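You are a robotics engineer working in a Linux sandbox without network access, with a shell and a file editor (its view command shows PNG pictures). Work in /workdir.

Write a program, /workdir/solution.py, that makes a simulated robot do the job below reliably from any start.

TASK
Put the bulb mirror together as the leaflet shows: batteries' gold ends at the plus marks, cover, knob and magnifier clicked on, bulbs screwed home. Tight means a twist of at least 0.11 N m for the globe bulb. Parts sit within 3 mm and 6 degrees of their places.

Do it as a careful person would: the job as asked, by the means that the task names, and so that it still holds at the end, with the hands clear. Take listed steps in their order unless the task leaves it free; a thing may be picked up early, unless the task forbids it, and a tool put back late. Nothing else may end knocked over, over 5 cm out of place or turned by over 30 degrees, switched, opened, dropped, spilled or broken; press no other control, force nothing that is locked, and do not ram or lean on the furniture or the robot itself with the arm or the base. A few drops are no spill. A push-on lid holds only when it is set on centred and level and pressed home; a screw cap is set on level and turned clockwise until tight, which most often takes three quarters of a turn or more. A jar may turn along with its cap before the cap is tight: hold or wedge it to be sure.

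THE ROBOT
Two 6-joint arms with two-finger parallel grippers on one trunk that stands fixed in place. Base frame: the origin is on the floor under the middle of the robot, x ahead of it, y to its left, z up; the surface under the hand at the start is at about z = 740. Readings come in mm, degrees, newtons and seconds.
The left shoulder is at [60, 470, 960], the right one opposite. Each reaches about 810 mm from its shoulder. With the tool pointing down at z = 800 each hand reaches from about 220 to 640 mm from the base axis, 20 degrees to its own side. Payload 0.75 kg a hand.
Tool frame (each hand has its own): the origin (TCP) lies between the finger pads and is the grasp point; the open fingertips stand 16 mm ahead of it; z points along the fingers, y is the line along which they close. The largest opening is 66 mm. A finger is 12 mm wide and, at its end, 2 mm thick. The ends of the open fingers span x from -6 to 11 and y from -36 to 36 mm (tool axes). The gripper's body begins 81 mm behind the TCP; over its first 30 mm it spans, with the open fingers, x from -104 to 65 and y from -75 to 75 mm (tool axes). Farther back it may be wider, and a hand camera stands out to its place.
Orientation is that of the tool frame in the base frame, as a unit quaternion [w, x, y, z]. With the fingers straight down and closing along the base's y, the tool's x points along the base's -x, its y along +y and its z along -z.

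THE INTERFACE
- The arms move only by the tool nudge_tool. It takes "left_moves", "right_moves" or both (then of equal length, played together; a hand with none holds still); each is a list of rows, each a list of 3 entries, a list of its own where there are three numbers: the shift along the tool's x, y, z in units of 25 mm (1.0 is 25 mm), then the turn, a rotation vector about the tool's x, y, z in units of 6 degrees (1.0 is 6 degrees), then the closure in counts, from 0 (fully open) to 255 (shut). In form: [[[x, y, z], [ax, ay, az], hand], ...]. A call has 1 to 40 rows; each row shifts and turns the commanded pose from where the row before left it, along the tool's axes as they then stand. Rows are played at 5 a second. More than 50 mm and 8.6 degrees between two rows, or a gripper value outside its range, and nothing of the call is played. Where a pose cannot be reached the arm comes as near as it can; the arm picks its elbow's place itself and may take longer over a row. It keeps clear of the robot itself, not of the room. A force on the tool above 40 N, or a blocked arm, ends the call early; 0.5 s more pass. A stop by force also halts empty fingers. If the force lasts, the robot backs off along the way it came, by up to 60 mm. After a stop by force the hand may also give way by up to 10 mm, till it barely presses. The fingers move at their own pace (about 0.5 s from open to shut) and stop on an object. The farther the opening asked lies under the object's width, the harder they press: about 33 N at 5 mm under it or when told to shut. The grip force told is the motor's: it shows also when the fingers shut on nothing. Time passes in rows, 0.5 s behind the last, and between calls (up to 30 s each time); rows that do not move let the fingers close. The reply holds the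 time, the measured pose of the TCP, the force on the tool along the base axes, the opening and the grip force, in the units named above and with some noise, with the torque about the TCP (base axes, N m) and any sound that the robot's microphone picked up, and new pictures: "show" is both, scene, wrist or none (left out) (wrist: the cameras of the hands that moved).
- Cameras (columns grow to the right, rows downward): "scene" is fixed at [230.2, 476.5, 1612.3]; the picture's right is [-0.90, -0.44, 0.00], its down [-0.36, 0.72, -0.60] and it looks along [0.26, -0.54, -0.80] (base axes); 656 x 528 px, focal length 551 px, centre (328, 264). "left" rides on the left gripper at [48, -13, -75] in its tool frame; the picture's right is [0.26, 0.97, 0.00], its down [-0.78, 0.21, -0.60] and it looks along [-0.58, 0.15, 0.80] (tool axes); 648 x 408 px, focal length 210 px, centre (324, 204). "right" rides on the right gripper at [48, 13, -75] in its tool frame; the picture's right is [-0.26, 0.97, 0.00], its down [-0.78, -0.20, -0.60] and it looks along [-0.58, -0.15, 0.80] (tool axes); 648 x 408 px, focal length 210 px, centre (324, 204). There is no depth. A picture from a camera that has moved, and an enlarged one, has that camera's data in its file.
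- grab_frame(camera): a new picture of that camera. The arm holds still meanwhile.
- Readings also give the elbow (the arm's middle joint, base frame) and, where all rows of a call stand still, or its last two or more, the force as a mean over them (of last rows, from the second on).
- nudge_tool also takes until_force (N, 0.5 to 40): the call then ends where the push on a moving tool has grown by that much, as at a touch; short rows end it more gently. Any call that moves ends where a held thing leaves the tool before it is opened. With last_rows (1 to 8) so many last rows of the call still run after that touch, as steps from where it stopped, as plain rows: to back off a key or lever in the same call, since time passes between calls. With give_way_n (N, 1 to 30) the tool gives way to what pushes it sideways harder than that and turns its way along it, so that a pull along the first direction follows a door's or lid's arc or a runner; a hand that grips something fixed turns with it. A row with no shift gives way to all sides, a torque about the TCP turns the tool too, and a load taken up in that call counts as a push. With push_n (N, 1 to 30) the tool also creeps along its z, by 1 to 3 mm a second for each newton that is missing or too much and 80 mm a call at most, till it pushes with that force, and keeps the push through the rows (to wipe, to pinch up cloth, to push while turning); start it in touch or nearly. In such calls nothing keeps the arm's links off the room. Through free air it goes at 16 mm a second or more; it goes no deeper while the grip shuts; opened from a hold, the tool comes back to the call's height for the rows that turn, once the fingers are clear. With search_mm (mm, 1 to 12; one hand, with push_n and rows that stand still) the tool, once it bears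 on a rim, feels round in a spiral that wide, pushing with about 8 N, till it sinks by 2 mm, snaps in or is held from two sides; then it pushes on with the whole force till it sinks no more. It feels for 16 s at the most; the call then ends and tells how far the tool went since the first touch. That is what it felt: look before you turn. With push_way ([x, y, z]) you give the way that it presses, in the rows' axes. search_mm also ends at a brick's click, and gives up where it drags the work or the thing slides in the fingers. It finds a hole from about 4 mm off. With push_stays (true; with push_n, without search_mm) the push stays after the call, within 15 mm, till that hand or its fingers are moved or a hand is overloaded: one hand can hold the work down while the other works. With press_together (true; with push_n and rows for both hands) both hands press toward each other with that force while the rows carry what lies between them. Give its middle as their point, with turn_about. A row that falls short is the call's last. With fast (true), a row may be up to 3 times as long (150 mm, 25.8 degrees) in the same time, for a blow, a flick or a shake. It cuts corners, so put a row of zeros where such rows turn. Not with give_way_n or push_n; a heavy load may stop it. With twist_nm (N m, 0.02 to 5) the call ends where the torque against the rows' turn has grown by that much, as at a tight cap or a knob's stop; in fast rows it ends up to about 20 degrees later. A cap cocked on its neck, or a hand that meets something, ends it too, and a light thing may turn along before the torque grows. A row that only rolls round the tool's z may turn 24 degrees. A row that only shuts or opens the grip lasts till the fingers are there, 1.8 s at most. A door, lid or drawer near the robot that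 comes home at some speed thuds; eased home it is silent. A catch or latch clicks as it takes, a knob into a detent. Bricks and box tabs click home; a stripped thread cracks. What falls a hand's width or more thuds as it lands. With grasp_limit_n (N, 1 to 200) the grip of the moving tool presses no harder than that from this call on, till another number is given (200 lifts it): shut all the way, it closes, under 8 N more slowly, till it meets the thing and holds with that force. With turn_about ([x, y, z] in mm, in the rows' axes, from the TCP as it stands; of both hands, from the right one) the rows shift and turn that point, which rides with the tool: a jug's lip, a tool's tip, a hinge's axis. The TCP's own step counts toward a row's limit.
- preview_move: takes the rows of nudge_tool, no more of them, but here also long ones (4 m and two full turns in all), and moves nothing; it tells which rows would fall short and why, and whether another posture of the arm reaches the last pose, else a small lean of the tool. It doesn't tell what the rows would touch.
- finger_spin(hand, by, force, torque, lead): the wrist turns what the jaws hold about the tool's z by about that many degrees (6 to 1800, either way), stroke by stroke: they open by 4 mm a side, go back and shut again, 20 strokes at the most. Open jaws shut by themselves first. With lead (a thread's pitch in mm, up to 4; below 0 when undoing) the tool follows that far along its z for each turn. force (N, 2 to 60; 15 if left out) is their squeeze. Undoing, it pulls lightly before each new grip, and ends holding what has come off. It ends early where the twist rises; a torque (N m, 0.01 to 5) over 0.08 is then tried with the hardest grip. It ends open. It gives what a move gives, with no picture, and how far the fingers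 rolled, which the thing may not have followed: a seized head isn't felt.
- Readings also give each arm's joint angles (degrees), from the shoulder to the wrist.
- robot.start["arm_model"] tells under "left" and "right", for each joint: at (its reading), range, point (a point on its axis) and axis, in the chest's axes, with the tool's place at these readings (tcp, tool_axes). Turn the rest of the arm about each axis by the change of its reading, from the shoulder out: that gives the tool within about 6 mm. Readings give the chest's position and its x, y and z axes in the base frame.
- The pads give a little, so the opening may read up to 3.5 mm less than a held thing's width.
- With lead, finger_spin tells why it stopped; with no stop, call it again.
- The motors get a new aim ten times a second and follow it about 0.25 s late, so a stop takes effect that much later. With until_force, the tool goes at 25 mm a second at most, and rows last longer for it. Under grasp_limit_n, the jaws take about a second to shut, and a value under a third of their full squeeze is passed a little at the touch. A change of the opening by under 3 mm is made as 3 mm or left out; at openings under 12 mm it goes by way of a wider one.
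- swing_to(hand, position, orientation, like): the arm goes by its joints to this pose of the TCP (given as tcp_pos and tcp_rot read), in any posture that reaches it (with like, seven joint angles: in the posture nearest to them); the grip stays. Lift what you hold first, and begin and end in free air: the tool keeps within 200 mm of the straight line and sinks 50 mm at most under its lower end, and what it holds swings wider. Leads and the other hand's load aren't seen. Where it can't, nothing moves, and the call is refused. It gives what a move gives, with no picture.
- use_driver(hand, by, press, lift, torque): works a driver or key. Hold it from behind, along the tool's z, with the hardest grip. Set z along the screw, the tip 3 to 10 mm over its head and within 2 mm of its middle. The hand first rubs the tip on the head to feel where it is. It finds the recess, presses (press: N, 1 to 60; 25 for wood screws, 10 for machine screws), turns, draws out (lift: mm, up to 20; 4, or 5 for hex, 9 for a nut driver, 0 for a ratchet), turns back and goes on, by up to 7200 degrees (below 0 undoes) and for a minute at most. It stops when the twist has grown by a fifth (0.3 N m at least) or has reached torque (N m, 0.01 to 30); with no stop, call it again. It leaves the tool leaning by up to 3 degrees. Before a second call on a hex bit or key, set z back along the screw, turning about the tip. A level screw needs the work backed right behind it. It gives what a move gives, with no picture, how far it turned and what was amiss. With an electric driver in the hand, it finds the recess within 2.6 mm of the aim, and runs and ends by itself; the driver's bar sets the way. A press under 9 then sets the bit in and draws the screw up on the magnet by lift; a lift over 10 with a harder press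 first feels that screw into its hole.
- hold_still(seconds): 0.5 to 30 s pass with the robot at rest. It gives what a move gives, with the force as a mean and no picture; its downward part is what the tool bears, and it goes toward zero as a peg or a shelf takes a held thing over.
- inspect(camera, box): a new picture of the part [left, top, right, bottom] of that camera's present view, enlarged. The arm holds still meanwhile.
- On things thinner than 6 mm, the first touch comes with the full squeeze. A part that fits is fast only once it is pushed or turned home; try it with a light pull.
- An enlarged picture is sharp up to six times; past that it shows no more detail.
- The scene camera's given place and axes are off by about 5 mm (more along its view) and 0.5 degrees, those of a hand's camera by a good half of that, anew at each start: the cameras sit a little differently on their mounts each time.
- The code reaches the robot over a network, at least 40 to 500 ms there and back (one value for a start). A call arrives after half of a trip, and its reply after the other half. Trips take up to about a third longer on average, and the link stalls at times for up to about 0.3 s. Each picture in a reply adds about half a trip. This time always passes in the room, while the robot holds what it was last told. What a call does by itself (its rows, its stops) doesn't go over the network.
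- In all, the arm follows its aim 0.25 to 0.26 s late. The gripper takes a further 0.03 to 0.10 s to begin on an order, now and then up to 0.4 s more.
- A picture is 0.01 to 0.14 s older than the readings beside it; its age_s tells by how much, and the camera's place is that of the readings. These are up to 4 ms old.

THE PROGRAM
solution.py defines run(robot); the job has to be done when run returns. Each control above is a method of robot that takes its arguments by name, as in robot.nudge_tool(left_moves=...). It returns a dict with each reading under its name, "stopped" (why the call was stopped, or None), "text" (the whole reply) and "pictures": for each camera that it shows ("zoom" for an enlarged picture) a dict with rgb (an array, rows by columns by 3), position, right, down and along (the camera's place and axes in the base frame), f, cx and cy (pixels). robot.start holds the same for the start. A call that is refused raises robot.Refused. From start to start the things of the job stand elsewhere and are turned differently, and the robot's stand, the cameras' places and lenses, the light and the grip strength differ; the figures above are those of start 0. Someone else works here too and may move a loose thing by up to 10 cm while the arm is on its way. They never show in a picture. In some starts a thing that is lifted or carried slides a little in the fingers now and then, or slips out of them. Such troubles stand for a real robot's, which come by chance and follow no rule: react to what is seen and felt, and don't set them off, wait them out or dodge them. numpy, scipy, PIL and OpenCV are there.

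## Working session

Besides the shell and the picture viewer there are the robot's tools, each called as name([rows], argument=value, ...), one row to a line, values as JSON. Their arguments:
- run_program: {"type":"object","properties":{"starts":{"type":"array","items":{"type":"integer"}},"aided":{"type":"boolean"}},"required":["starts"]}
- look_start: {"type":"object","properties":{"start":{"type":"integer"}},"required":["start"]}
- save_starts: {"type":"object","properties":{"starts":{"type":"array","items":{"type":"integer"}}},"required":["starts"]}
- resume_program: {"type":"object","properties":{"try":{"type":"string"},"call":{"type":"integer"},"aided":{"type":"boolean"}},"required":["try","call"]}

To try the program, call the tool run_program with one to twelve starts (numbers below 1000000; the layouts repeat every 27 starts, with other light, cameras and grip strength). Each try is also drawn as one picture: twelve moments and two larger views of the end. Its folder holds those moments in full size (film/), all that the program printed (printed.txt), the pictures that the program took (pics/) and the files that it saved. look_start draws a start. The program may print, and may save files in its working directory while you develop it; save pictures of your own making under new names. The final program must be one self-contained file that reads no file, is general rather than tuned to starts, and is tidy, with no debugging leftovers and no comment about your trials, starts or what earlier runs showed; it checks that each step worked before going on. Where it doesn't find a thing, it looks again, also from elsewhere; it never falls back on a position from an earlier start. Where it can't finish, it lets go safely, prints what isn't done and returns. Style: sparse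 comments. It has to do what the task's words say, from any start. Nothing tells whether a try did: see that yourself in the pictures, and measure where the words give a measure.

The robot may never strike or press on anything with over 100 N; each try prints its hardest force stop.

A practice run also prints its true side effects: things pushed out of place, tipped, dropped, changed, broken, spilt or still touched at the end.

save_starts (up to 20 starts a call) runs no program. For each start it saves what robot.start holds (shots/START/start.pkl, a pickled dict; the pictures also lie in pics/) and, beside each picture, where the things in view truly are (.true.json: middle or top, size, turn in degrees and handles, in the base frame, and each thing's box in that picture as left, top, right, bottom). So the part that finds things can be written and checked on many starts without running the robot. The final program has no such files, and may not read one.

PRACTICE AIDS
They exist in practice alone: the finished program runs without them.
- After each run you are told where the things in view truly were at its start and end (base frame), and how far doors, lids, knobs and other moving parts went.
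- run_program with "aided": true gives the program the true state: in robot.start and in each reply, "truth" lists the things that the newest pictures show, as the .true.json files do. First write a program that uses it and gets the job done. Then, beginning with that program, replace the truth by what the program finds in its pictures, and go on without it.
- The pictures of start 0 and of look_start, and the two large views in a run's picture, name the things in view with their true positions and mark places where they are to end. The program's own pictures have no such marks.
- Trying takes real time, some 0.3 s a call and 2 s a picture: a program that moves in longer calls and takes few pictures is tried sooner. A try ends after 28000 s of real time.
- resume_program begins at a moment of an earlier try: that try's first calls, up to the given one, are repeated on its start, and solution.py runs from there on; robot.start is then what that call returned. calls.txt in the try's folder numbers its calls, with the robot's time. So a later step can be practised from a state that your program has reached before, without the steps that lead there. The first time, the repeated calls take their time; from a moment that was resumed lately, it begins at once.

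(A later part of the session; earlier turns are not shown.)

```bash
cd /workdir && cat tools/batt.py && ls runs/039_start54 | head -20 && for r in 031 033 037 039 043; do python3 tools/batt.py $r 2>&1 | cut -c1-200; done
```

```text
import pickle,glob,sys,numpy as np
for d in sorted(glob.glob(f'/workdir/runs/{sys.argv[1]}_start*'),key=lambda d:int(d.split('start')[-1])):
    D=pickle.load(open(d+'/dev.pkl','rb')); last=None
    for v in D['views']:
        b=[t for t in v['truth'] if t['name']=='battery']; m=[t for t in v['truth'] if t['name']=='bulb mirror']
        if len(b)==2 and m: last=(v['n'],b,m[0])
    n,b,m=last; a=np.radians(m['yaw']); R=np.array([[np.cos(a),np.sin(a)],[-np.sin(a),np.cos(a)]])
    L=open(d+'/log.txt').read()
    print(d.split('/')[-1],n,[(list((R@(np.array(t['centre'][:2])-m['centre'][:2])).round().astype(int).tolist()),t['centre'][2],round((t['yaw']-m['yaw']+180)%360-180),t['tilt']) for t in b],'snaps',L.count('snap'),'torque stops',L.count('torque'))
calls.txt
ck_0.pkl
ck_103.pkl
ck_119.pkl
ck_122.pkl
ck_136.pkl
ck_14.pkl
ck_150.pkl
ck_172.pkl
ck_175.pkl
ck_189.pkl
ck_204.pkl
ck_21.pkl
ck_224.pkl
ck_237.pkl
ck_252.pkl
ck_266.pkl
ck_280.pkl
ck_294.pkl
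ck_34.pkl
031_start27 144 [([-57, -93], 777.0, 0, 1), ([-1, -93], 776.0, 0, 1)] snaps 5 torque stops 12
031_start28 845 [([-58, -92], 776.0, 1, 2), ([-2, -92], 777.0, 0, 12)] snaps 5 torque stops 12
031_start34 791 [([-2, -92], 777.0, 0, 3), ([-59, -91], 776.0, -1, 5)] snaps 5 torque stops 12
031_start36 857 [([-1, -92], 776.0, 0, 34), ([-58, -92], 776.0, -1, 4)] snaps 5 torque stops 12
031_start37 813 [([-1, -92], 776.0, 0, 11), ([-59, -92], 776.0, 0, 2)] snaps 5 torque stops 12
031_start38 924 [([-59, -92], 777.0, 0, 56), ([-1, -92], 777.0, 0, 4)] snaps 5 torque stops 13
031_start43 779 [([-1, -92], 775.0, 0, 0), ([-58, -92], 776.0, 0, 11)] snaps 5 torque stops 12
031_start44 800 [([-2, -92], 776.0, 0, 20), ([-59, -92], 776.0, 0, 0)] snaps 5 torque stops 12
031_start45 842 [([-58, -92], 777.0, 1, 11), ([-1, -92], 776.0, 0, 103)] snaps 5 torque stops 12
031_start47 831 [([-58, -93], 777.0, 0, 3), ([-1, -92], 776.0, -1, 11)] snaps 5 torque stops 12
031_start52 715 [([-2, -92], 776.0, 0, 11), ([-59, -91], 776.0, 0, 11)] snaps 5 torque stops 12
031_start58 811 [([-2, -92], 776.0, 0, 2), ([-59, -92], 776.0, 0, 12)] snaps 5 torque stops 12
033_start29 171 [([-2, -93], 776.0, -1, 11), ([-59, -93], 777.0, 0, 1)] snaps 5 torque stops 12
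033_start30 726 [([-1, -91], 775.0, 0, 1), ([-58, -92], 776.0, 0, 8)] snaps 5 torque stops 12
033_start32 791 [([-60, -92], 776.0, -1, 11), ([-3, -92], 777.0, -1, 5)] snaps 5 torque stops 12
033_start35 820 [([-2, -92], 776.0, 0, 27), ([-59, -91], 777.0, 0, 11)] snaps 5 torque stops 12
033_start39 871 [([-59, -91], 776.0, 0, 56), ([-2, -91], 775.0, 0, 12)] snaps 5 torque stops 12
033_start40 183 [([-129, 174], 747.0, 62, 49), ([-59, -91], 776.0, -1, 7)] snaps 1 torque stops 0
033_start41 171 [([-1, -92], 777.0, 0, 6), ([-59, -92], 776.0, 0, 0)] snaps 5 torque stops 12
033_start42 758 [([-59, -92], 777.0, -1, 7), ([-2, -92], 776.0, 0, 7)] snaps 5 torque stops 12
033_start46 777 [([-2, -93], 776.0, 0, 56), ([-58, -93], 777.0, 0, 0)] snaps 5 torque stops 12
033_start48 876 [([-59, -92], 777.0, -1, 98), ([-2, -92], 777.0, 0, 1)] snaps 5 torque stops 12
033_start60 744 [([-58, -92], 776.0, 0, 5), ([-1, -92], 776.0, 0, 11)] snaps 5 torque stops 12
033_start74 718 [([-58, -92], 776.0, 0, 11), ([-2, -93], 777.0, 0, 11)] snaps 5 torque stops 12
037_start49 804 [([-2, -92], 776.0, -1, 4), ([-59, -92], 777.0, -1, 3)] snaps 5 torque stops 12
037_start50 822 [([-58, -92], 776.0, 0, 10), ([-1, -93], 776.0, 0, 11)] snaps 5 torque stops 12
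037_start51 842 [([-58, -93], 776.0, 0, 0), ([-1, -92], 776.0, 1, 11)] snaps 5 torque stops 12
037_start53 778 [([-2, -92], 776.0, 0, 11), ([-59, -92], 776.0, 0, 64)] snaps 5 torque stops 12
037_start55 883 [([-60, -92], 776.0, 0, 4), ([-3, -93], 776.0, 0, 11)] snaps 5 torque stops 13
037_start65 792 [([-58, -92], 775.0, 1, 47), ([-1, -92], 775.0, 0, 10)] snaps 5 torque stops 12
037_start67 214 [([-184, 87], 747.0, 101, 11), ([-58, -93], 777.0, 0, 7)] snaps 1 torque stops 0
037_start70 800 [([0, -92], 775.0, 0, 2), ([-57, -93], 775.0, 0, 11)] snaps 5 torque stops 12
037_start71 877 [([0, -92], 776.0, 0, 11), ([-58, -93], 777.0, 0, 2)] snaps 5 torque stops 12
037_start72 700 [([-1, -92], 776.0, 0, 6), ([-58, -91], 776.0, 0, 80)] snaps 5 torque stops 12
037_start85 795 [([-2, -93], 777.0, 1, 6), ([-59, -93], 776.0, 0, 11)] snaps 5 torque stops 12
037_start101 183 [([-59, -92], 776.0, 0, 147), ([-3, -93], 777.0, -1, 11)] snaps 5 torque stops 12
039_start54 761 [([-59, -93], 776.0, 0, 3), ([-1, -93], 776.0, 0, 1)] snaps 5 torque stops 12
039_start56 752 [([0, -91], 776.0, 0, 14), ([-58, -92], 776.0, 0, 10)] snaps 5 torque stops 12
039_start57 755 [([-58, -93], 776.0, 0, 4), ([-1, -92], 775.0, 0, 11)] snaps 5 torque stops 10
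039_start59 821 [([-58, -92], 777.0, 0, 11), ([0, -92], 776.0, 0, 1)] snaps 5 torque stops 12
039_start61 827 [([-2, -92], 776.0, -1, 8), ([-59, -92], 777.0, 0, 0)] snaps 5 torque stops 12
039_start62 803 [([-59, -91], 776.0, 0, 146), ([-2, -92], 777.0, 0, 11)] snaps 5 torque stops 12
039_start63 843 [([-2, -92], 776.0, 0, 34), ([-59, -92], 776.0, 0, 1)] snaps 5 torque stops 12
039_start64 835 [([-59, -92], 776.0, -1, 0), ([-2, -92], 776.0, 0, 146)] snaps 5 torque stops 12
039_start66 895 [([-58, -92], 776.0, 0, 34), ([-1, -92], 776.0, 1, 10)] snaps 5 torque stops 12
039_start68 805 [([-1, -93], 776.0, 0, 5), ([-58, -92], 776.0, 0, 1)] snaps 5 torque stops 12
039_start94 792 [([-1, -92], 777.0, 0, 11), ([-58, -92], 777.0, 0, 9)] snaps 5 torque stops 12
039_start121 831 [([-1, -92], 776.0, 0, 11), ([-58, -92], 776.0, 0, 11)] snaps 5 torque stops 12
043_start82 934 [([-60, -92], 777.0, -1, 1), ([-2, -92], 776.0, 0, 11)] snaps 5 torque stops 12
043_start109 1028 [([-59, -92], 776.0, 0, 0), ([-2, -92], 776.0, 1, 11)] snaps 5 torque stops 12
043_start136 910 [([-58, -92], 777.0, 1, 3), ([0, -92], 777.0, 0, 4)] snaps 5 torque stops 12
043_start1027 821 [([-58, -92], 776.0, 0, 2), ([-2, -92], 776.0, 0, 11)] snaps 5 torque stops 12
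```

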